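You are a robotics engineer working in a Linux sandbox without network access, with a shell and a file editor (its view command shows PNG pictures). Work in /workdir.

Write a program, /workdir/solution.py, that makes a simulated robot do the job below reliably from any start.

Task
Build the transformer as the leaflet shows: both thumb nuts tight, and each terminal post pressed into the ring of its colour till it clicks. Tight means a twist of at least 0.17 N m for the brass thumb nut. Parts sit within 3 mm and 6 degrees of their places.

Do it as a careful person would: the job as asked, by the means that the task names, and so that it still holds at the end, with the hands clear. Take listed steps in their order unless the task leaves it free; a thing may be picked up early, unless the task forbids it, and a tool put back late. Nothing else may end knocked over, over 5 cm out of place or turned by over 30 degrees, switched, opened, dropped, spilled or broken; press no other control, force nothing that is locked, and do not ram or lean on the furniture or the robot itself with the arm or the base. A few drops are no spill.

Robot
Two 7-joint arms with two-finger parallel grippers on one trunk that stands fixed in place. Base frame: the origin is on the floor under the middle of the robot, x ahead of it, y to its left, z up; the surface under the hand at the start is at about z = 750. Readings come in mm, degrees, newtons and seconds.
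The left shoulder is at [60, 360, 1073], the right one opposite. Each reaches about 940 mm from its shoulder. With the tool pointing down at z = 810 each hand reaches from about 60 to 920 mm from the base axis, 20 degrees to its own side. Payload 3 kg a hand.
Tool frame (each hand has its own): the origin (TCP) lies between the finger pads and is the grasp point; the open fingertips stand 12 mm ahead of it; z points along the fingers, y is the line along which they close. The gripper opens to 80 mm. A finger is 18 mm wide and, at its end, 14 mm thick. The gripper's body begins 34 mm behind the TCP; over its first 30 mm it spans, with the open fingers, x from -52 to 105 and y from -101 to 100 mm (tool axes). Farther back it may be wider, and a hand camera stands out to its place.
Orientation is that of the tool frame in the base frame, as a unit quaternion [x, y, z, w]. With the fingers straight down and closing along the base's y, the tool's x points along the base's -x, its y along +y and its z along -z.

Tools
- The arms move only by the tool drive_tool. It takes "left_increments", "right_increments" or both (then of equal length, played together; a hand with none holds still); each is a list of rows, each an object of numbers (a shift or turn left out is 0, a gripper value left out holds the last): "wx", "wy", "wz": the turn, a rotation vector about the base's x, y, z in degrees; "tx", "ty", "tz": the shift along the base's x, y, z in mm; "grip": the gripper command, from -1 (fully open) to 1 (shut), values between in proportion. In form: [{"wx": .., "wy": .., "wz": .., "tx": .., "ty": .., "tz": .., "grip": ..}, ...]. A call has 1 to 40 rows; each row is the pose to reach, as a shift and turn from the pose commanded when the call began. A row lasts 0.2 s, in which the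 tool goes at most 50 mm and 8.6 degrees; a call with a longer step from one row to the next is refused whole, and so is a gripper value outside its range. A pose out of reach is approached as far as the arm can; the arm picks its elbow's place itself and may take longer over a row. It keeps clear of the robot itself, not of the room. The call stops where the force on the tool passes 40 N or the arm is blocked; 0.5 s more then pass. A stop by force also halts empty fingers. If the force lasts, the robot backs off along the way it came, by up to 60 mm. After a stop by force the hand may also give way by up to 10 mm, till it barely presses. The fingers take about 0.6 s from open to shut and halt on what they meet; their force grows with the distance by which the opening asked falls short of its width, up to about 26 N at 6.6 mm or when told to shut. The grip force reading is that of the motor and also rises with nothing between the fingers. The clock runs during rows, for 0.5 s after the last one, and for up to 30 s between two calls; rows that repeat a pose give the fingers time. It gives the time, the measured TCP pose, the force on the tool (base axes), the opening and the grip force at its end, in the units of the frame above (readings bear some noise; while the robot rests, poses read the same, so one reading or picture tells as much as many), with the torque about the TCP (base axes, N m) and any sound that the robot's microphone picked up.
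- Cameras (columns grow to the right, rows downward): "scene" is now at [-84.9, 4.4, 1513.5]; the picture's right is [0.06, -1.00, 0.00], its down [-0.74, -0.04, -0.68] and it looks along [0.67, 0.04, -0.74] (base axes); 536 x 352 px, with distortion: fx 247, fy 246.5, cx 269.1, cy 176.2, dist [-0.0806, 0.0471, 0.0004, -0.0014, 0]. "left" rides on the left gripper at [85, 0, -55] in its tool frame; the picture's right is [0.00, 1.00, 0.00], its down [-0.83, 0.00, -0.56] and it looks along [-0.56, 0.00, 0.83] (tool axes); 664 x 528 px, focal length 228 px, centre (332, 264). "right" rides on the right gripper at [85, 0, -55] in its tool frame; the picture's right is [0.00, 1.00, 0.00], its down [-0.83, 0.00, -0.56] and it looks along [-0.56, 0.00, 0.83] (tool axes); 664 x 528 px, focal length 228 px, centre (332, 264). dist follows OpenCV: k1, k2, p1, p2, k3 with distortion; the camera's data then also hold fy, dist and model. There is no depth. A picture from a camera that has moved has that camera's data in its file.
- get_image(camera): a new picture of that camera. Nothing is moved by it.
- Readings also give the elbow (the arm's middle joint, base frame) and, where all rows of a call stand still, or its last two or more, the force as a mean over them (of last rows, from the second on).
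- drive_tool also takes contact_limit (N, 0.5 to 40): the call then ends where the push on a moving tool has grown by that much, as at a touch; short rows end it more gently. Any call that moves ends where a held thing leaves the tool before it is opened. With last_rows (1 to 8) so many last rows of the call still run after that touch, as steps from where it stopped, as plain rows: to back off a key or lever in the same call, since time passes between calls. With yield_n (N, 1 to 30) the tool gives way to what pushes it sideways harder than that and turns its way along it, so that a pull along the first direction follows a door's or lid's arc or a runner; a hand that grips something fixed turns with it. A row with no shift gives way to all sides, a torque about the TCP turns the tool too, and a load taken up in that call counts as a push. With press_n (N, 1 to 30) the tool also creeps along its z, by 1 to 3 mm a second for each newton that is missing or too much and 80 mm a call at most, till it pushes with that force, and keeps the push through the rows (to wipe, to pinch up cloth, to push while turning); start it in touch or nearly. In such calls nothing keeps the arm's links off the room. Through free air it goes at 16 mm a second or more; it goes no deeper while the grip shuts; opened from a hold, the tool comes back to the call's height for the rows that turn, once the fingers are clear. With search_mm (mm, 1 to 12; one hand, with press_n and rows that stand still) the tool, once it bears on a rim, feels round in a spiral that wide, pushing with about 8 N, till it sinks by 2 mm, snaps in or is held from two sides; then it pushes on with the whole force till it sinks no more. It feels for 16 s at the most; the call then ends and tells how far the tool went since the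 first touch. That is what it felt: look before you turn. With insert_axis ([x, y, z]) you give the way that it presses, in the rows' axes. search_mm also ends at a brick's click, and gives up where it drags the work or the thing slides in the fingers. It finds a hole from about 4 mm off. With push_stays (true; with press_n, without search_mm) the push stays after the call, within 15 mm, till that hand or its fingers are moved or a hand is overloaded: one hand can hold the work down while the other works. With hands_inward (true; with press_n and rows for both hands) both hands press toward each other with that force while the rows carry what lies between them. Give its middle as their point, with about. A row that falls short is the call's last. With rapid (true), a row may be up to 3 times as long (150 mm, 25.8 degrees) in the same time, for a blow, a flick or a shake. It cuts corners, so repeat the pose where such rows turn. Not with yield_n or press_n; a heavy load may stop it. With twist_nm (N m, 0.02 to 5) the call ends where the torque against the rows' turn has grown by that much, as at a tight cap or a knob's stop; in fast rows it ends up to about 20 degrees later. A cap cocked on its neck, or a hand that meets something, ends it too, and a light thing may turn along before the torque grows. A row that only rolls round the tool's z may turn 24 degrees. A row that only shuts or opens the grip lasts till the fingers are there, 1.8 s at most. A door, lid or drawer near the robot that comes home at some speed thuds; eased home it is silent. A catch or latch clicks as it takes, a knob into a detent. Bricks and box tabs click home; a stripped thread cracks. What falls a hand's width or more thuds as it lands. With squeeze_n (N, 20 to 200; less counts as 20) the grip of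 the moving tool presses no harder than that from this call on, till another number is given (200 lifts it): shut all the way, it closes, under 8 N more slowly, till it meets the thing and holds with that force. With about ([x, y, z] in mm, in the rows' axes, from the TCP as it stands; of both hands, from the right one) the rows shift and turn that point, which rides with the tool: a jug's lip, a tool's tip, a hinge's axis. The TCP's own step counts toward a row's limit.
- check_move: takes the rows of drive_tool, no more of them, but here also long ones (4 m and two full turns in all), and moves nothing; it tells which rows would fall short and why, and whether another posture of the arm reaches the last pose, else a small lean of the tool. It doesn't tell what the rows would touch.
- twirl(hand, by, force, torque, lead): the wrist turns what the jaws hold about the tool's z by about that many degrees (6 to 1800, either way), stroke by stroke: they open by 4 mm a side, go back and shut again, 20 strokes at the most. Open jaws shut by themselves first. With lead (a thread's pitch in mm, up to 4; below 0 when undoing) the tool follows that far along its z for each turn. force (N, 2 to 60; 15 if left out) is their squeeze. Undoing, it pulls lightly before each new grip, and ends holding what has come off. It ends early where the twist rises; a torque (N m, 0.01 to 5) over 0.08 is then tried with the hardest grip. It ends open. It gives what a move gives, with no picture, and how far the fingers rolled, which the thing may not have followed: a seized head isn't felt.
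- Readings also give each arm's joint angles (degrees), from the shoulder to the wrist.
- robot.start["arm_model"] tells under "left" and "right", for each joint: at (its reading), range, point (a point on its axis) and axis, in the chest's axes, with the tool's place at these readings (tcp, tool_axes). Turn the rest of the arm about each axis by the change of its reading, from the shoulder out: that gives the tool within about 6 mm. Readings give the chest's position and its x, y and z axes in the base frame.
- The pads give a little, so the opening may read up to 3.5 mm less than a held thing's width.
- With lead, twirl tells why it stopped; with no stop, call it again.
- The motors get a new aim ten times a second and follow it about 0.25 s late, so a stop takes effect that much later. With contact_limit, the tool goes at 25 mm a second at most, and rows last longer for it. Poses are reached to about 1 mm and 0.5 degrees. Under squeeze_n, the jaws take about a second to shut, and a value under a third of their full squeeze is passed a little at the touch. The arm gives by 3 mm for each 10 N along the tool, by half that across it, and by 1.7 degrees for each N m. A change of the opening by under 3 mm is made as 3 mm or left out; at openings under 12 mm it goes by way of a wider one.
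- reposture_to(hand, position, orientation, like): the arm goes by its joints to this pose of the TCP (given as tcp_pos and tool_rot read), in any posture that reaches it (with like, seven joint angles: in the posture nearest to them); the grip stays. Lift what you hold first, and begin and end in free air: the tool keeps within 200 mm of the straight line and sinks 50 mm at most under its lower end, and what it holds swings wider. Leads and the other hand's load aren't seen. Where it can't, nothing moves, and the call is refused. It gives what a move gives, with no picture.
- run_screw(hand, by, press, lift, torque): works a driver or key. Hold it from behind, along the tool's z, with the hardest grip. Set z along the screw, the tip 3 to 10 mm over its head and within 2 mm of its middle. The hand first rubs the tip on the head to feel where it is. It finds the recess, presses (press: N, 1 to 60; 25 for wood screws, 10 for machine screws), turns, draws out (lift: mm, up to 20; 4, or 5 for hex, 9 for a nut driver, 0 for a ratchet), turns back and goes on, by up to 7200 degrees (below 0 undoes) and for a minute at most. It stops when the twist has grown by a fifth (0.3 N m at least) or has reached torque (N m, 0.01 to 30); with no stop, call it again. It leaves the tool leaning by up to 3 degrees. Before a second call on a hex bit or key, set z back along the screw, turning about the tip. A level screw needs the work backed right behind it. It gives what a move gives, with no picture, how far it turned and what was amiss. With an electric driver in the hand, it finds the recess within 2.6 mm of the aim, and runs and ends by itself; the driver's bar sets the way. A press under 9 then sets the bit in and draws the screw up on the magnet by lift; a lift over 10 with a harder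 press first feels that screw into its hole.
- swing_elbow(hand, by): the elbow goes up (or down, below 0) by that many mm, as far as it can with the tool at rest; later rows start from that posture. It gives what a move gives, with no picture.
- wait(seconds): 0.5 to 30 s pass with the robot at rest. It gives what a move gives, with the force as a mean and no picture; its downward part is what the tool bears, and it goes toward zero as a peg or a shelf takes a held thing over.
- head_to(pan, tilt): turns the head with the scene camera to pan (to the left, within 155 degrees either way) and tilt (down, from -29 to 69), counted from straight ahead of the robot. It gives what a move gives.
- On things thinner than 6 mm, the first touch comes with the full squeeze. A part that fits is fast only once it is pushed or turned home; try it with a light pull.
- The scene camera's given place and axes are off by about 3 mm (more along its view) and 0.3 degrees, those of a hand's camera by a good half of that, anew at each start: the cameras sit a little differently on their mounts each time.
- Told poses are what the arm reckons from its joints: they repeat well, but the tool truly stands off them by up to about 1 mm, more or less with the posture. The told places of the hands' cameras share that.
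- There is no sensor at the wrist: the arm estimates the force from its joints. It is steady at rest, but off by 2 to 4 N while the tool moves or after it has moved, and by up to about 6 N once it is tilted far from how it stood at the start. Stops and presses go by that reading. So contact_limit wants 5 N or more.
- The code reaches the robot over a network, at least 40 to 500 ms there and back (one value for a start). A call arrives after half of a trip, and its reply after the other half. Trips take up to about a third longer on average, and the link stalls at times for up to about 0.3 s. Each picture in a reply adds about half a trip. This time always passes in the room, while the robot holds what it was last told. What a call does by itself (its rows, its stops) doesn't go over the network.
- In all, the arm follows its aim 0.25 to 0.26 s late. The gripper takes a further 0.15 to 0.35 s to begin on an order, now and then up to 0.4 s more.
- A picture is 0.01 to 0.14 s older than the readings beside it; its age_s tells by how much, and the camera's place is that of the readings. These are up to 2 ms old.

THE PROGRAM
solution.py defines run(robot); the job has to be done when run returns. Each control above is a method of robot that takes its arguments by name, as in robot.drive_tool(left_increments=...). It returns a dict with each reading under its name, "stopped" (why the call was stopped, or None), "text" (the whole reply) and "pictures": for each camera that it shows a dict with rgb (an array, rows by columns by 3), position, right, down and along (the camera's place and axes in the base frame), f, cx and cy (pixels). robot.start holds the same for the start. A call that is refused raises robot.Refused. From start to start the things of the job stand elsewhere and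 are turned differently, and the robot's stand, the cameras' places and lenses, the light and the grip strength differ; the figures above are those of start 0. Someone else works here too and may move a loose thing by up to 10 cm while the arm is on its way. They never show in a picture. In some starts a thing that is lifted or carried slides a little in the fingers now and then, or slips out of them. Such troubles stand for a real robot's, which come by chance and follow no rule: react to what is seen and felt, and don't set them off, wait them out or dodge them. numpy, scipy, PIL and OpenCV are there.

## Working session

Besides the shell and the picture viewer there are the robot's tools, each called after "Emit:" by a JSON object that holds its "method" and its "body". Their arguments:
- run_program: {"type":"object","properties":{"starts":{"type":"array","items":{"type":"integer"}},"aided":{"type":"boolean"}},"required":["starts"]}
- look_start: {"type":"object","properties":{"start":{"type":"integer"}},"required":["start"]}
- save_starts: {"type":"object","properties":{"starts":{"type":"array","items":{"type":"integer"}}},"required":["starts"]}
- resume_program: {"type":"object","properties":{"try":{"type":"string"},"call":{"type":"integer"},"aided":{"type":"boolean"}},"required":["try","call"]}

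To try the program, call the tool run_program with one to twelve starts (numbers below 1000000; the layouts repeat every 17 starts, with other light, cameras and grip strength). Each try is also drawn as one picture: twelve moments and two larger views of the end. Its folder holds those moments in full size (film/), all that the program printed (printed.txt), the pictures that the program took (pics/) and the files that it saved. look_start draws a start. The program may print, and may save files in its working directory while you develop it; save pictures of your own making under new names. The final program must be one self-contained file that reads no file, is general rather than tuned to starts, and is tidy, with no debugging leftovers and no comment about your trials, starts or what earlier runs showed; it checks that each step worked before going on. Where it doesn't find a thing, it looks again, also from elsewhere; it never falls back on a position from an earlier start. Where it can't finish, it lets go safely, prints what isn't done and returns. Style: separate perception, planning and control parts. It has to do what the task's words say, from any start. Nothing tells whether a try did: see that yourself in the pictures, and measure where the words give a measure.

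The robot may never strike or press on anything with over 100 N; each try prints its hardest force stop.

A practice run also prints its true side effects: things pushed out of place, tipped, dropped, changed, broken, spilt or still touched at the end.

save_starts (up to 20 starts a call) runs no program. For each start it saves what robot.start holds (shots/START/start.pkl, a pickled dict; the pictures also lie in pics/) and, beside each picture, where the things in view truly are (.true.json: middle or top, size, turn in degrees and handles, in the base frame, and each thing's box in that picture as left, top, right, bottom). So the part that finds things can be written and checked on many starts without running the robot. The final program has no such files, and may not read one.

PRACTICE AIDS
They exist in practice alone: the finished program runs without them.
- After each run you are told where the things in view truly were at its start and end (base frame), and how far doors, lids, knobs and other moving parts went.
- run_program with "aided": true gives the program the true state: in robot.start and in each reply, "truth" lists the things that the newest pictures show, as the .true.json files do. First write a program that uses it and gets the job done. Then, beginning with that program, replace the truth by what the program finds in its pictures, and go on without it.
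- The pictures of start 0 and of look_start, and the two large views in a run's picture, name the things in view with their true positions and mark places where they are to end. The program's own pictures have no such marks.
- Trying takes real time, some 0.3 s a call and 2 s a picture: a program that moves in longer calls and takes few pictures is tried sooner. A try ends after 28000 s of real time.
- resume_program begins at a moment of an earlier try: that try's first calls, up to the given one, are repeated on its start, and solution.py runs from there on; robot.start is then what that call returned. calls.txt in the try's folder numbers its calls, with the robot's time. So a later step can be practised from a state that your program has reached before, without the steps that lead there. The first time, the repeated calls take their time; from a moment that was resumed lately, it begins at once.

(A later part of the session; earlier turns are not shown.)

Emit:
{"method": "run_program", "body": {"starts": [1,3,6,14,7,12], "aided": true}}

```text
start 1: the program ran to its end; ended at 1172 s after 455 calls; force stops 0; side effects: none; picture: runs/018_start1/film.png
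truly, at the start (base frame, mm): transformer core middle [748.0, 70.0, 820.0], turned -90.0 degrees; green spacer middle [673.0, 417.0, 755.0], turned -36.0 degrees; green spacer middle [549.0, 48.0, 755.0], turned 120.0 degrees; bare copper coil middle [586.0, 259.0, 762.0], turned -7.0 degrees; bare copper coil middle [818.0, 443.0, 762.0], turned -159.0 degrees; green spacer middle [734.0, 286.0, 755.0], turned -163.0 degrees; green spacer middle [839.0, 304.0, 755.0], turned -150.0 degrees; taped coil middle [625.0, 140.0, 760.0], turned 7.0 degrees; taped coil middle [648.0, 333.0, 760.0], turned 174.0 degrees; core yoke middle [851.0, 122.0, 758.0], turned 107.0 degrees; porcelain sleeve middle [631.0, -143.0, 757.0], turned 164.0 degrees; porcelain sleeve middle [851.0, -38.0, 757.0], turned -67.0 degrees; terminal board middle [814.0, -189.0, 766.0], turned -88.0 degrees; brass thumb nut middle [651.0, -234.0, 757.0], turned -20.0 degrees; brass thumb nut middle [687.0, -94.0, 757.0], turned -38.0 degrees; green terminal post middle [922.0, -173.0, 757.0], turned -91.0 degrees
truly, at the end (base frame, mm): transformer core middle [747.0, 70.0, 820.0], turned -91.0 degrees; green spacer middle [747.0, 106.0, 817.0], turned 179.0 degrees; green spacer middle [747.0, 35.0, 783.0], turned 179.0 degrees; bare copper coil middle [746.0, 36.0, 800.0], turned 89.0 degrees; bare copper coil middle [747.0, 105.0, 800.0], turned 90.0 degrees; green spacer middle [748.0, 105.0, 783.0], turned 90.0 degrees; green spacer middle [746.0, 36.0, 817.0], turned -91.0 degrees; taped coil middle [747.0, 106.0, 832.0], turned -90.0 degrees; taped coil middle [746.0, 36.0, 832.0], turned 179.0 degrees; core yoke middle [747.0, 71.0, 853.0], turned 89.0 degrees; porcelain sleeve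 middle [746.0, -5.0, 868.0], turned 7.0 degrees; terminal board middle [747.0, 70.0, 879.0], turned -91.0 degrees; brass thumb nut middle [746.0, -6.0, 890.0], turned 14.0 degrees; brass thumb nut middle [748.0, 146.0, 890.0], turned 28.0 degrees; green terminal post middle [922.0, -173.0, 757.0], turned -91.0 degrees; black terminal post middle [747.0, 114.0, 888.0], turned -43.0 degrees
Stopped: the right arm has no clear way. Not done: press home the red post; put on the yellow post; put on the green post; put on the blue post

start 3: the program ran to its end; ended at 877 s after 479 calls; force stops 0; side effects: none; picture: runs/018_start3/film.png
truly, at the start (base frame, mm): transformer core middle [744.0, -94.0, 820.0], turned -88.0 degrees; green spacer middle [574.0, 54.0, 755.0], turned -169.0 degrees; green spacer middle [678.0, 274.0, 755.0], turned 94.0 degrees; bare copper coil middle [818.0, 317.0, 762.0], turned 106.0 degrees; bare copper coil middle [742.0, 84.0, 762.0], turned -135.0 degrees; green spacer middle [492.0, 68.0, 755.0], turned -173.0 degrees; green spacer middle [882.0, 111.0, 755.0], turned -177.0 degrees; taped coil middle [890.0, 202.0, 760.0], turned -67.0 degrees; taped coil middle [726.0, 180.0, 760.0], turned 138.0 degrees; core yoke middle [867.0, -68.0, 758.0], turned -107.0 degrees; porcelain sleeve middle [658.0, -325.0, 757.0], turned 94.0 degrees; porcelain sleeve middle [628.0, -69.0, 757.0], turned 0.0 degrees; terminal board middle [864.0, -338.0, 766.0], turned -87.0 degrees; brass thumb nut middle [864.0, -198.0, 757.0], turned 24.0 degrees; brass thumb nut middle [665.0, -424.0, 757.0], turned 36.0 degrees; green terminal post middle [541.0, -149.0, 757.0], turned 168.0 degrees
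truly, at the end (base frame, mm): transformer core middle [744.0, -94.0, 820.0], turned -88.0 degrees; green spacer middle [742.0, -58.0, 783.0], turned 92.0 degrees; green spacer middle [743.0, -58.0, 817.0], turned -178.0 degrees; bare copper coil middle [746.0, -128.0, 800.0], turned -88.0 degrees; bare copper coil middle [742.0, -58.0, 800.0], turned 92.0 degrees; green spacer middle [745.0, -128.0, 783.0], turned 93.0 degrees; green spacer middle [746.0, -128.0, 817.0], turned 3.0 degrees; taped coil middle [746.0, -128.0, 832.0], turned 2.0 degrees; taped coil middle [743.0, -58.0, 832.0], turned -178.0 degrees; core yoke middle [867.0, -68.0, 758.0], turned -107.0 degrees; porcelain sleeve middle [658.0, -325.0, 757.0], turned 94.0 degrees; porcelain sleeve middle [628.0, -69.0, 757.0], turned 0.0 degrees; terminal board middle [864.0, -338.0, 766.0], turned -87.0 degrees; brass thumb nut middle [665.0, -424.0, 757.0], turned 36.0 degrees; green terminal post middle [541.0, -149.0, 757.0], turned 168.0 degrees; black terminal post middle [637.0, -111.0, 757.0], turned -148.0 degrees
Stopped: there is no way to get at a yoke. Not done: put on the yoke; put on the left sleeve at 111 mm; put on the right sleeve at 111 mm; put on the board; put on the left nut at 133 mm; put on the right nut at 133 mm; turn down the right nut at 133 mm; tighten the left nut at 133 mm; tighten the right nut at 133 mm; put the posts into their rings

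start 6: the program ran to its end; ended at 1674 s after 600 calls; force stops 0; side effects: none; picture: runs/018_start6/film.png
truly, at the start (base frame, mm): transformer core middle [656.0, -142.0, 820.0], turned -90.0 degrees; green spacer middle [432.0, -55.0, 755.0], turned -94.0 degrees; green spacer middle [437.0, 70.0, 755.0], turned 139.0 degrees; bare copper coil middle [682.0, 22.0, 762.0], turned -94.0 degrees; bare copper coil middle [474.0, 252.0, 762.0], turned 156.0 degrees; green spacer middle [593.0, 126.0, 755.0], turned -38.0 degrees; green spacer middle [685.0, 99.0, 755.0], turned 57.0 degrees; taped coil middle [806.0, 170.0, 760.0], turned 138.0 degrees; taped coil middle [555.0, -62.0, 760.0], turned -81.0 degrees; core yoke middle [767.0, -81.0, 758.0], turned -78.0 degrees; porcelain sleeve middle [911.0, -364.0, 757.0], turned -83.0 degrees; porcelain sleeve middle [484.0, -132.0, 757.0], turned 139.0 degrees; terminal board middle [737.0, -351.0, 766.0], turned -79.0 degrees; brass thumb nut middle [429.0, -212.0, 757.0], turned -115.0 degrees; brass thumb nut middle [713.0, -552.0, 757.0], turned -132.0 degrees; green terminal post middle [656.0, -533.0, 757.0], turned 95.0 degrees
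truly, at the end (base frame, mm): transformer core middle [657.0, -142.0, 820.0], turned -90.0 degrees; green spacer middle [658.0, -108.0, 817.0], turned -180.0 degrees; green spacer middle [658.0, -177.0, 817.0], turned -90.0 degrees; bare copper coil middle [658.0, -108.0, 800.0], turned -90.0 degrees; bare copper coil middle [658.0, -178.0, 800.0], turned -90.0 degrees; green spacer middle [658.0, -177.0, 783.0], turned 90.0 degrees; green spacer middle [658.0, -108.0, 783.0], turned 90.0 degrees; taped coil middle [658.0, -177.0, 832.0], turned -90.0 degrees; taped coil middle [658.0, -108.0, 832.0], turned -180.0 degrees; core yoke middle [658.0, -141.0, 853.0], turned -90.0 degrees; porcelain sleeve middle [658.0, -218.0, 868.0], turned -37.0 degrees; terminal board middle [658.0, -142.0, 879.0], turned -90.0 degrees; brass thumb nut middle [657.0, -218.0, 890.0], turned -160.0 degrees; brass thumb nut middle [657.0, -66.0, 890.0], turned -86.0 degrees; green terminal post middle [658.0, -164.0, 888.0], turned -5.0 degrees; black terminal post middle [658.0, -98.0, 888.0], turned 104.0 degrees
The transformer is built: both nuts are tight and all five posts have clicked home.

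start 14: the program ran to its end; ended at 1631 s after 698 calls; force stops 0; side effects: none; picture: runs/018_start14/film.png
truly, at the start (base frame, mm): transformer core middle [533.0, 55.0, 820.0], turned -138.0 degrees; green spacer middle [727.0, -27.0, 755.0], turned 136.0 degrees; green spacer middle [716.0, 175.0, 755.0], turned 84.0 degrees; bare copper coil middle [688.0, 96.0, 762.0], turned 46.0 degrees; bare copper coil middle [460.0, 274.0, 762.0], turned 33.0 degrees; green spacer middle [569.0, 423.0, 755.0], turned 39.0 degrees; green spacer middle [826.0, 216.0, 755.0], turned 25.0 degrees; taped coil middle [618.0, 253.0, 760.0], turned 70.0 degrees; taped coil middle [783.0, 315.0, 760.0], turned -99.0 degrees; core yoke middle [809.0, 41.0, 758.0], turned -94.0 degrees; porcelain sleeve middle [687.0, -95.0, 757.0], turned 72.0 degrees; porcelain sleeve middle [606.0, -358.0, 757.0], turned 110.0 degrees; terminal board middle [814.0, -245.0, 766.0], turned -89.0 degrees; brass thumb nut middle [746.0, -382.0, 757.0], turned 10.0 degrees; brass thumb nut middle [419.0, -315.0, 757.0], turned 57.0 degrees; green terminal post middle [560.0, -147.0, 757.0], turned 3.0 degrees
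truly, at the end (base frame, mm): transformer core middle [533.0, 55.0, 820.0], turned -138.0 degrees; green spacer middle [507.0, 32.0, 783.0], turned -138.0 degrees; green spacer middle [559.0, 78.0, 783.0], turned 41.0 degrees; bare copper coil middle [559.0, 77.0, 800.0], turned -48.0 degrees; bare copper coil middle [507.0, 32.0, 800.0], turned -49.0 degrees; green spacer middle [507.0, 32.0, 817.0], turned 131.0 degrees; green spacer middle [559.0, 78.0, 817.0], turned -138.0 degrees; taped coil middle [508.0, 32.0, 832.0], turned 42.0 degrees; taped coil middle [559.0, 78.0, 832.0], turned 131.0 degrees; core yoke middle [534.0, 55.0, 853.0], turned -138.0 degrees; terminal board middle [533.0, 55.0, 879.0], turned -138.0 degrees; brass thumb nut middle [590.0, 106.0, 890.0], turned 92.0 degrees; brass thumb nut middle [476.0, 5.0, 890.0], turned 27.0 degrees; green terminal post middle [517.0, 40.0, 888.0], turned -95.0 degrees; black terminal post middle [566.0, 84.0, 888.0], turned 23.0 degrees; blue terminal post middle [614.0, -315.0, 757.0], turned 149.0 degrees
Stopped: there is no way to get at a blue post. Not done: put on the blue post

start 7: the program ran to its end; ended at 1240 s after 483 calls; force stops 0; side effects: none; picture: runs/018_start7/film.png
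truly, at the start (base frame, mm): transformer core middle [666.0, -68.0, 820.0], turned -101.0 degrees; green spacer middle [539.0, 204.0, 755.0], turned -65.0 degrees; green spacer middle [485.0, 90.0, 755.0], turned -67.0 degrees; bare copper coil middle [442.0, 188.0, 762.0], turned -15.0 degrees; bare copper coil middle [669.0, 287.0, 762.0], turned -167.0 degrees; green spacer middle [504.0, -135.0, 755.0], turned 174.0 degrees; green spacer middle [550.0, -43.0, 755.0], turned -117.0 degrees; taped coil middle [748.0, 273.0, 760.0], turned 26.0 degrees; taped coil middle [700.0, 116.0, 760.0], turned -167.0 degrees; core yoke middle [762.0, -64.0, 758.0], turned -90.0 degrees; porcelain sleeve middle [434.0, -376.0, 757.0], turned 129.0 degrees; porcelain sleeve middle [415.0, -330.0, 757.0], turned 3.0 degrees; terminal board middle [728.0, -330.0, 766.0], turned -90.0 degrees; brass thumb nut middle [595.0, -266.0, 757.0], turned 48.0 degrees; brass thumb nut middle [803.0, -345.0, 757.0], turned -37.0 degrees; green terminal post middle [754.0, -446.0, 757.0], turned -166.0 degrees
truly, at the end (base frame, mm): transformer core middle [666.0, -68.0, 820.0], turned -101.0 degrees; green spacer middle [659.0, -103.0, 817.0], turned -11.0 degrees; green spacer middle [659.0, -102.0, 783.0], turned -100.0 degrees; bare copper coil middle [660.0, -103.0, 800.0], turned -11.0 degrees; bare copper coil middle [673.0, -34.0, 800.0], turned 79.0 degrees; green spacer middle [673.0, -34.0, 783.0], turned 79.0 degrees; green spacer middle [672.0, -34.0, 817.0], turned 169.0 degrees; taped coil middle [660.0, -102.0, 832.0], turned 169.0 degrees; taped coil middle [673.0, -33.0, 832.0], turned 79.0 degrees; core yoke middle [666.0, -69.0, 853.0], turned -101.0 degrees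; porcelain sleeve middle [652.0, -143.0, 868.0], turned 57.0 degrees; terminal board middle [666.0, -69.0, 879.0], turned -101.0 degrees; brass thumb nut middle [652.0, -143.0, 890.0], turned 118.0 degrees; brass thumb nut middle [680.0, 6.0, 890.0], turned -18.0 degrees; green terminal post middle [662.0, -90.0, 888.0], turned -69.0 degrees; black terminal post middle [674.0, -26.0, 888.0], turned 81.0 degrees
The transformer is built: both nuts are tight and all five posts have clicked home.

start 12: the program ran to its end; ended at 1229 s after 472 calls; force stops 0; side effects: none; picture: runs/018_start12/film.png
truly, at the start (base frame, mm): transformer core middle [652.0, -147.0, 820.0], turned -82.0 degrees; green spacer middle [446.0, 77.0, 755.0], turned -76.0 degrees; green spacer middle [464.0, 214.0, 755.0], turned 60.0 degrees; bare copper coil middle [532.0, 42.0, 762.0], turned -122.0 degrees; bare copper coil middle [673.0, 271.0, 762.0], turned -169.0 degrees; green spacer middle [791.0, 198.0, 755.0], turned 67.0 degrees; green spacer middle [679.0, 6.0, 755.0], turned 82.0 degrees; taped coil middle [582.0, 261.0, 760.0], turned -78.0 degrees; taped coil middle [624.0, 146.0, 760.0], turned -40.0 degrees; core yoke middle [750.0, -132.0, 758.0], turned -97.0 degrees; porcelain sleeve middle [516.0, -258.0, 757.0], turned 175.0 degrees; porcelain sleeve middle [504.0, -94.0, 757.0], turned 27.0 degrees; terminal board middle [725.0, -378.0, 766.0], turned -87.0 degrees; brass thumb nut middle [797.0, -290.0, 757.0], turned -57.0 degrees; brass thumb nut middle [532.0, -408.0, 757.0], turned -66.0 degrees; green terminal post middle [799.0, -399.0, 757.0], turned -160.0 degrees
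truly, at the end (base frame, mm): transformer core middle [652.0, -147.0, 820.0], turned -82.0 degrees; green spacer middle [657.0, -181.0, 817.0], turned 8.0 degrees; green spacer middle [657.0, -181.0, 783.0], turned -172.0 degrees; bare copper coil middle [658.0, -181.0, 800.0], turned -172.0 degrees; bare copper coil middle [648.0, -112.0, 800.0], turned -172.0 degrees; green spacer middle [648.0, -113.0, 783.0], turned 8.0 degrees; green spacer middle [647.0, -112.0, 817.0], turned 98.0 degrees; taped coil middle [657.0, -181.0, 832.0], turned -172.0 degrees; taped coil middle [648.0, -113.0, 832.0], turned -172.0 degrees; core yoke middle [653.0, -146.0, 853.0], turned 98.0 degrees; porcelain sleeve middle [663.0, -222.0, 868.0], turned -119.0 degrees; porcelain sleeve middle [642.0, -72.0, 868.0], turned -85.0 degrees; terminal board middle [653.0, -147.0, 879.0], turned -82.0 degrees; brass thumb nut middle [642.0, -72.0, 890.0], turned -103.0 degrees; brass thumb nut middle [662.0, -222.0, 890.0], turned 55.0 degrees; green terminal post middle [656.0, -168.0, 888.0], turned -39.0 degrees
The transformer is built: both nuts are tight and all five posts have clicked home.
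```

```bash
cd /workdir && ls && wc -l src/* && ls runs | tail -20
```

```text
build.sh
common.py
cp.py
dev.py
devlib.py
ed.py
lg
lint.py
load.py
pics
runs
shots
solution.py
src
src_015
start0
t1.py
t10.py
t11.py
t12.py
t13.py
t2.py
t20.py
t21.py
t22.py
t23.py
t24.py
t25.py
t3.py
t4.py
t5.py
t6.py
t7.py
t8.py
t9.py
tab.py
v.png
v2.png
v3.png
x1.py
x2.py
x3.py
x4.py
xcommon.py
xs.py
   16 src/0_head.py
   90 src/a_geom.py
  207 src/b_view.py
   97 src/c_shape.py
  104 src/d_kit.py
   53 src/e_fit.py
  192 src/f_find.py
  153 src/fz_world.py
  165 src/g_body.py
  333 src/h_plan.py
  144 src/m_arm.py
  246 src/n_hand.py
  202 src/o_build.py
 2002 total
011_start7
011_start8
012_start0
013_start0
014_start0
014_start2
014_start5
014_start9
015_start0
015_start2
015_start5
015_start9
016_start0
017_start0
018_start1
018_start12
018_start14
018_start3
018_start6
018_start7
```

```bash
cd /workdir && cat src/0_head* src/a_geom* src/d_kit* src/g_body*
```

```text
"""Builds the transformer kit as its leaflet shows."""
import collections
import copy
import functools
import itertools
import re

import cv2
import numpy as np
from numpy.linalg import norm
from scipy import ndimage
from scipy.optimize import least_squares, linear_sum_assignment
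from scipy.spatial import KDTree
from scipy.spatial.transform import Rotation


# ----------------------------------------------------------------------------
# Geometry helpers. A pose is a 4 x 4 matrix; lengths are mm, angles degrees.
# ----------------------------------------------------------------------------

UP = np.array([0.0, 0.0, 1.0])


def pose(position=(0, 0, 0), rotation=None):
    out = np.eye(4)
    out[:3, 3] = position
    if rotation is not None:
        out[:3, :3] = rotation
    return out


def turn(axis, degrees):
    return Rotation.from_euler(axis, degrees, degrees=True).as_matrix()


def from_rotvec(vector):
    return Rotation.from_rotvec(vector, degrees=True).as_matrix()


def to_rotvec(rotation):
    return Rotation.from_matrix(rotation).as_rotvec(degrees=True)


def flat(x, y, z, yaw):
    """The pose of something that stands level."""
    return pose((x, y, z), turn("z", yaw))


def inverse(frame):
    return np.linalg.inv(frame)


def apply(frame, points):
    return np.asarray(points, float) @ frame[:3, :3].T + frame[:3, 3]


def shifted(frame, shift):
    return pose(frame[:3, 3] + shift, frame[:3, :3])


def raised(frame, height):
    return shifted(frame, (0, 0, height))


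def nudged(frame, step):
    """The frame after a shift step[:3] and a turn step[3:] in its own axes."""
    return frame @ pose(step[:3], from_rotvec(step[3:]))


def distance(a, b):
    """How far apart two poses are, in mm and in degrees."""
    return norm(a[:3, 3] - b[:3, 3]), norm(to_rotvec(a[:3, :3] @ b[:3, :3].T))


def heading(vector):
    return float(np.degrees(np.arctan2(vector[1], vector[0])))


def direction(degrees):
    return np.array([np.cos(np.radians(degrees)), np.sin(np.radians(degrees)), 0.0])


def wrap(degrees, period=360.0):
    return (degrees + period / 2) % period - period / 2


def angle_between(a, b):
    return float(np.degrees(np.arccos(np.clip(np.dot(a, b) / norm(a) / norm(b), -1, 1))))


def box_corners(xs, ys, zs):
    return np.array(list(itertools.product(xs, ys, zs)), float)


def level_grid(xs, ys, z):
    """Points of a level plane: x by column, y by row."""
    x, y = np.meshgrid(xs, ys)
    return np.dstack([x, y, np.full(x.shape, z)])


def hand_down(yaw, lean=0.0, roll=0.0):
    """Tool axes, fingers down, with the camera on the side of the heading yaw. A lean
    above 0 tips the hand over toward its camera; a roll tips it along its jaws."""
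    return turn("z", yaw) @ turn("x", roll) @ turn("y", lean) @ turn("x", 180.0)


# ----------------------------------------------------------------------------
# The kit. A part's origin lies in the middle of the face that it sits on, its
# x runs along its length and its z points up when it is in its place.
# ----------------------------------------------------------------------------

LIMB_X, LIMB_HALF, LIMB_SHOULDER, LIMB_TOP = 35.0, 10.8, 92.2, 95.0
ROD_X, ROD_TOP = 76.0, 141.0
BOARD_THICKNESS, BLOCK_HEIGHT = 8.0, 12.0
POST_HEIGHT, PIN_LENGTH, POST_RADIUS = 20.0, 10.0, 7.3
SOCKET_X = (-44.0, -22.0, 0.0, 22.0, 44.0)
POST_COLOURS = ("black", "red", "yellow", "green", "blue")
AS_BUILT, ON_SIDE, ON_END, OVERTURNED = np.eye(3), turn("x", 90), turn("y", 90), turn("x", 180)


class Rest:
    """A way in which a shape lies on a level; it looks the same after a turn by `period`."""

    def __init__(self, shape, rotation, period):
        shift = -rotation @ shape.middle
        shift[2] = -(shape.corners @ rotation.T)[:, 2].min()
        self.pose, self.period = pose(shift, rotation), period
        self.upright, self.level = rotation is AS_BUILT, abs(rotation[2, 2]) > 0.5
        self.top = apply(self.pose, shape.prisms[0].corners)[:, 2].max()


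class Kind:
    """A kind of thing: its shape, its colours, and the ways in which and levels on which it may lie,
    the usual ones first. The accent, (colours, corners), is a patch that tells its two ends apart."""

    def __init__(self, name, shape, colours, rests, accent=None, levels=(TABLE,)):
        self.name, self.shape, self.colours, self.accent, self.levels = name, shape, colours, accent, levels
        self.rests = [Rest(shape, *rest) for rest in rests]
        self.height = shape.corners[:, 2].max()


def holes(xs, z, radius, count=16):
    return sum((circle(x, 0, z, radius, count) for x in xs), NO_EDGES)


def ring_kind(name, height, colours):
    shape = Shape([Prism(box_section(25, 25, 9), 0, height, spacing=2)],
                  rectangle(11.35, 11.35, height, corner=1) + rectangle(11.35, 11.35, 0, corner=1))
    return Kind(name, shape, colours, [(AS_BUILT, 90), (ON_SIDE, 180)])


def post_kind(colour):
    shape = Shape([Prism(round_section(POST_RADIUS, count=24), 0, POST_HEIGHT, spacing=1.2, bevel=0.25),
                   Prism(round_section(2.8, count=12), -PIN_LENGTH, 0, rims=("bottom",), spacing=1.0, bevel=0.25)])
    colours = {"black": ("black", "steel"), "yellow": ("yellow", "brass")}.get(colour, (colour,))
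    return Kind(colour + " post", shape, colours, [(ON_END, 360), (OVERTURNED, 1)], (("brass", "yellow"), shape.prisms[1].corners))


CORE = Kind("core", Shape(
    [Prism(box_section(94.4, 44.5, 2), 0, 6.4, rims=("top",), sides=False, spacing=3),
     Prism(box_section(68, 20), 6, 28, rims=(), sides=False)]
    + [Prism(box_section(LIMB_HALF, LIMB_HALF, 0, x), 30, LIMB_SHOULDER, rims=("top",), spacing=2) for x in (-LIMB_X, LIMB_X)]
    + [Prism(round_section(2.8, x, 24), 30, ROD_TOP - 2, rims=(), spacing=2) for x in (-ROD_X, ROD_X)]),
    ("slate", "steel", "black"), [(AS_BUILT, 180)])
SPACER = ring_kind("spacer", 10, ("moss",))
COPPER_COIL = ring_kind("copper coil", 24, ("copper",))
TAPED_COIL = ring_kind("taped coil", 20, ("yellow", "brass"))
YOKE = Kind("yoke", Shape([Prism(box_section(86, 11), 0, 16, rims=("top",), spacing=3, bevel=0.6)], holes((-ROD_X, ROD_X), 16, 3.3)),
            ("steel", "black", "white"), [(AS_BUILT, 180)])
SLEEVE = Kind("sleeve", Shape([Prism(round_section(9.85), 0, 14, bevel=0.2)]),
              ("white", "steel"), [(AS_BUILT, 1), (ON_SIDE, 180)])
BOARD = Kind("board", Shape([Prism(box_section(89, 24, 4), 0, BOARD_THICKNESS, rims=("top",), sides=False, spacing=3, bevel=0.3)],
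                            holes((-ROD_X, ROD_X) + SOCKET_X, BOARD_THICKNESS, 3.2) + holes(SOCKET_X, BOARD_THICKNESS, 10.4, 24)),
             ("brown",) + POST_COLOURS, [(AS_BUILT, 360)],
             (("white", "steel"), box_corners((-30, 52), (-20, -13), [BOARD_THICKNESS])), (TABLE + BLOCK_HEIGHT, TABLE))
NUT = Kind("nut", Shape([Prism(round_section(12.3), 4.3, 14, bevel=0.3),
                         Prism(round_section(7.7), 0, 4.3, rims=("bottom",), sides=False, bevel=0.3)],
                        circle(0, 0, 14, 3.3) + circle(0, 0, 0, 3.3)),
           ("brass", "yellow"), [(AS_BUILT, 1), (OVERTURNED, 1), (ON_SIDE, 360)])
POSTS = {colour: post_kind(colour) for colour in POST_COLOURS}
RACK = Kind("rack", Shape([Prism(box_section(100, 18, 3), 0, 14, rims=("top",), sides=False, spacing=3)],
                          holes((-80, -40, 0, 40, 80), 14, 3.5)), ("pale",), [(AS_BUILT, 180)])
BLOCK = Kind("block", Shape([Prism(box_section(60, 12), 0, BLOCK_HEIGHT)]), ("pale",), [(AS_BUILT, 180)])
KIT = [CORE, BOARD, YOKE, RACK] + [TAPED_COIL, COPPER_COIL] * 2 + [SPACER] * 4 + [SLEEVE, NUT] * 2 + list(POSTS.values())


class Thing:
    """One thing on the bench. Its frame is None while its place is not known; once
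    it is built in, its seat is its pose in the core's axes."""

    def __init__(self, kind, frame=None, rest=None, quality=0.0):
        self.kind, self.frame, self.rest, self.quality = kind, frame, rest, quality
        self.seat = None

    @property
    def base(self):
        """The level pose under its middle, on what it lies on."""
        return self.frame @ inverse(self.rest.pose)

    @property
    def middle(self):
        return apply(self.frame, self.kind.shape.middle)

    @property
    def perched(self):
        """Whether it has come to lie on some other thing."""
        return all(abs(self.base[2, 3] - level) > 1 for level in self.kind.levels)

    def at(self, base):
        return Thing(self.kind, base @ self.rest.pose, self.rest)
# ----------------------------------------------------------------------------
# Planning: what the arm reaches and what the hand clears
# ----------------------------------------------------------------------------

UPPER_ARM, FOREARM, FOREARM_KINK, WRIST_OFFSET, HAND_LENGTH = 326.6, 392.8, 12.1, 88.0, 207.2
FULL_OPENING, PAD_MIDDLE, FINGERTIP, PALM = 80.0, 3.5, 12.0, 34.0


def square_to(vector, axis):
    vector = vector - axis * (vector @ axis)
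    return vector / max(norm(vector), 1e-9)


class Posture:
    """How an arm (side 1: left, -1: right) stands, elbow up, with its tool at a pose."""

    def __init__(self, side, tool):
        self.shoulder = shoulder = np.array([60.0, side * 360.0, 1073.0])
        axis = tool[:3, 2]
        self.wrist = flange = tool[:3, 3] - HAND_LENGTH * axis
        for _ in range(4):
            self.stretch = norm(self.wrist - shoulder)
            along = (self.wrist - shoulder) / self.stretch
            cosine = (self.stretch ** 2 + FOREARM ** 2 - UPPER_ARM ** 2) / (2 * self.stretch * FOREARM)
            rise = np.arccos(min(cosine, 1.0)) + np.radians(FOREARM_KINK)
            back = square_to(UP, along) * np.sin(rise) - along * np.cos(rise)
            offset = square_to(back, axis)
            self.wrist = flange + WRIST_OFFSET * offset
        self.bend = angle_between(back, -axis)
        self.crossing = -side * flange[1]
        self.roll = wrap(side * heading(offset @ tool[:3, :3]) + 45) - 45
        self.yaw = 180 + heading(flange - shoulder) + side * self.roll

    def swivel(self, elbow):
        """By how many degrees an elbow has swung aside from straight up."""
        along = (self.wrist - self.shoulder) / norm(self.wrist - self.shoulder)
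        return angle_between(square_to(elbow - self.shoulder, along), square_to(UP, along))

    @property
    def strain(self):
        """0 well within the arm's range, rising toward its limits and infinite beyond."""
        rooms = np.array([(714 - self.stretch) / 35, (self.stretch - 280) / 50, (self.bend - 12) / 25,
                          (118 - self.roll) / 20, (self.roll + 205) / 60, (300 - self.crossing) / 150])
        return np.inf if rooms.min() < 0 else float(25 * np.sum(np.maximum(1 - rooms, 0) ** 2))


def solid(xs, ys, zs, margin, pitch=0.0):
    """A box in tool axes, as its frame, its half sizes and the room that it wants."""
    corners = box_corners(xs, ys, zs)
    return pose(corners.mean(axis=0), turn("y", pitch)), np.ptp(corners, axis=0) / 2, margin


@functools.lru_cache(None)
def hand_solids(opening):
    """Six boxes for the body, camera and wrist, then three for each finger."""
    solids = [solid((-20, 20), (-95, 95), (-44, -PALM), 2.5), solid((-22, 22), (-102, 102), (-112, -42), 4),
              solid((-52, -20), (-19, 19), (-85, -44), 3), solid((79, 106), (-14, 14), (-80, -54), 4, -34),
              solid((26, 89), (-12, 12), (-92, -80), 1, -23), solid((-48, 48), (-48, 48), (-270, -112), 12)]
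    for side in (-1, 1):
        for near, far, zs in ((0, 14, (-6, FINGERTIP)), (2, 21, (-20, -6)), (4, 28, (-PALM, -20))):
            solids.append(solid((-9, 9), (side * (opening / 2 + near), side * (opening / 2 + far)), zs, 1.2))
    frames, halves, margins = map(np.array, zip(*solids))
    corners = np.array([apply(frame, half * box_corners(*[(-1, 1)] * 3)) for frame, half in zip(frames, halves)])
    return frames, halves, margins, corners


def clearances(tool, opening, wrist, points):
    """The spare room (mm) between the hand and these points, and between it and the bench."""
    frames, halves, margins, corners = hand_solids(round(opening))
    lowest = apply(tool, corners)[..., 2].min(axis=1) - TABLE
    bench = min(lowest[:6].min() - 2, lowest[6:].min() + 2, wrist[2] - TABLE - 85)
    local = apply(inverse(tool), points)
    local = local[np.all(abs(local - (25, 0, -125)) < (120, 135, 170), axis=1)]
    outside = np.maximum(abs((local - frames[:, None, :3, 3]) @ frames[:, :3, :3]) - halves[:, None], 0)
    hand = np.min(np.sqrt(np.min(np.sum(outside ** 2, axis=2), axis=1, initial=900)) - margins)
    return min(hand, np.sqrt(np.min(np.sum((points - wrist) ** 2, axis=1), initial=1e6)) - 85), bench


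def gap_to(shape, frame, points):
    """How near these points come to the box round a shape."""
    low, high = shape.corners.min(axis=0), shape.corners.max(axis=0)
    local = apply(inverse(frame), points)
    return float(np.sqrt(np.min(np.sum((local - np.clip(local, low, high)) ** 2, axis=1), initial=1e6)))


def surfaces(things):
    return np.vstack([np.zeros((0, 3))] + [apply(thing.frame, thing.kind.shape.surface) for thing in things])


def near(points, centre, radius):
    return points[np.sum((points[:, :2] - centre[:2]) ** 2, axis=1) < radius ** 2]


def pose_cost(side, tool, opening, points):
    """How awkward a pose is for an arm; infinite if it is out of reach or hits something."""
    posture = Posture(side, tool)
    strain = posture.strain
    if strain == np.inf:
        return np.inf
    room, bench = clearances(tool, opening, posture.wrist, points)
    return np.inf if min(room, bench) < 0 else strain + 0.6 * max(6 - room, 0) ** 2


def sweep(side, start, end):
    """Poses from start to end, turning the way round that the wrist allows."""
    ends = []
    for tool in (start, end):
        yaw, roll, lean = Rotation.from_matrix(tool[:3, :3] @ turn("x", 180)).as_euler("ZXY", degrees=True)
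        expected = Posture(side, tool).yaw
        ends.append(np.r_[tool[:3, 3], expected + wrap(yaw - expected), lean, roll])
    change = ends[1] - ends[0]
    count = int(max(norm(change[:2]) / 20, norm(change[3:]) / 4)) + 1
    return [pose(step[:3], hand_down(*step[3:])) for step in np.linspace(*ends, count + 1)[1:]]


def bare_detour(start, end, radius, points):
    """A spot to go by, so that a carried thing is over other things as little as may be."""
    spots = level_grid(np.arange(380.0, 800, 30), np.arange(-420.0, 421, 30), 0)[..., :2].reshape(-1, 2)
    spots = np.vstack([(start + end) / 2, spots])
    tree, costs = KDTree(points[:, :2]), 0
    for fixed in (start, end):
        way = spots[:, None] + np.linspace(0, 1, 24)[:, None] * (fixed - spots)[:, None]
        costs += norm(fixed - spots, axis=1) * (1 + 6 * np.mean(tree.query(way)[0] < radius + 12, axis=1))
    return spots[np.argmin(costs)]


def route(side, start, end, opening, points, load=None):
    """Poses that lead up from start, across and to above end, clear of the points. A load,
    (shape, hold), is carried low, and over the bare bench where there is a choice."""
    def in_reach(tool):
        posture = Posture(side, tool)
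        return posture.stretch < 716 and posture.bend > 8 and posture.crossing < 300

    def at(tool, height):
        return raised(tool, height - tool[2, 3])

    def floor(tool):
        close = near(points, tool[:3, 3], 330)
        for height in np.arange(TABLE + 45, TABLE + 350, 15):
            lifted = at(tool, height)
            room, bench = clearances(lifted, opening, Posture(side, lifted).wrist, close)
            if load:
                room = min(room, gap_to(load[0], lifted @ load[1], close))
                bench = min(bench, apply(lifted @ load[1], load[0].corners)[:, 2].min() - TABLE)
            if room > 10 and bench > 30:
                return height
        return np.inf

    detours = [[], [pose((480, side * 200, start[2, 3]), hand_down(180))]]
    if load:
        halfway = sweep(side, start, end)
        spot = bare_detour(start[:2, 3], end[:2, 3], min(load[0].radius, 40), points)
        detours.insert(0, [pose((*spot, start[2, 3]), halfway[len(halfway) // 2][:3, :3])])
    for detour in detours:
        stops = [start] + detour + [end]
        tools = [start] + [tool for one, other in zip(stops, stops[1:]) for tool in sweep(side, one, other)]
        heights = ndimage.maximum_filter1d([floor(tool) for tool in tools], 3)
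        heights = np.minimum(np.maximum.accumulate(heights), np.maximum.accumulate(heights[::-1])[::-1])
        heights[[0, -1]] = np.maximum(heights[[0, -1]], (start[2, 3], end[2, 3]))
        steps = np.arange(len(tools))
        heights = np.max(heights - (30 if load else 12) * abs(steps - steps[:, None]), axis=1)
        if heights.max() < np.inf and all(in_reach(at(*stop)) for stop in zip(tools[1:], heights[1:])):
            way = [at(*stop) for stop in zip(tools, heights)]
            return way[:-1:2] + way[-1:]
    return None
```

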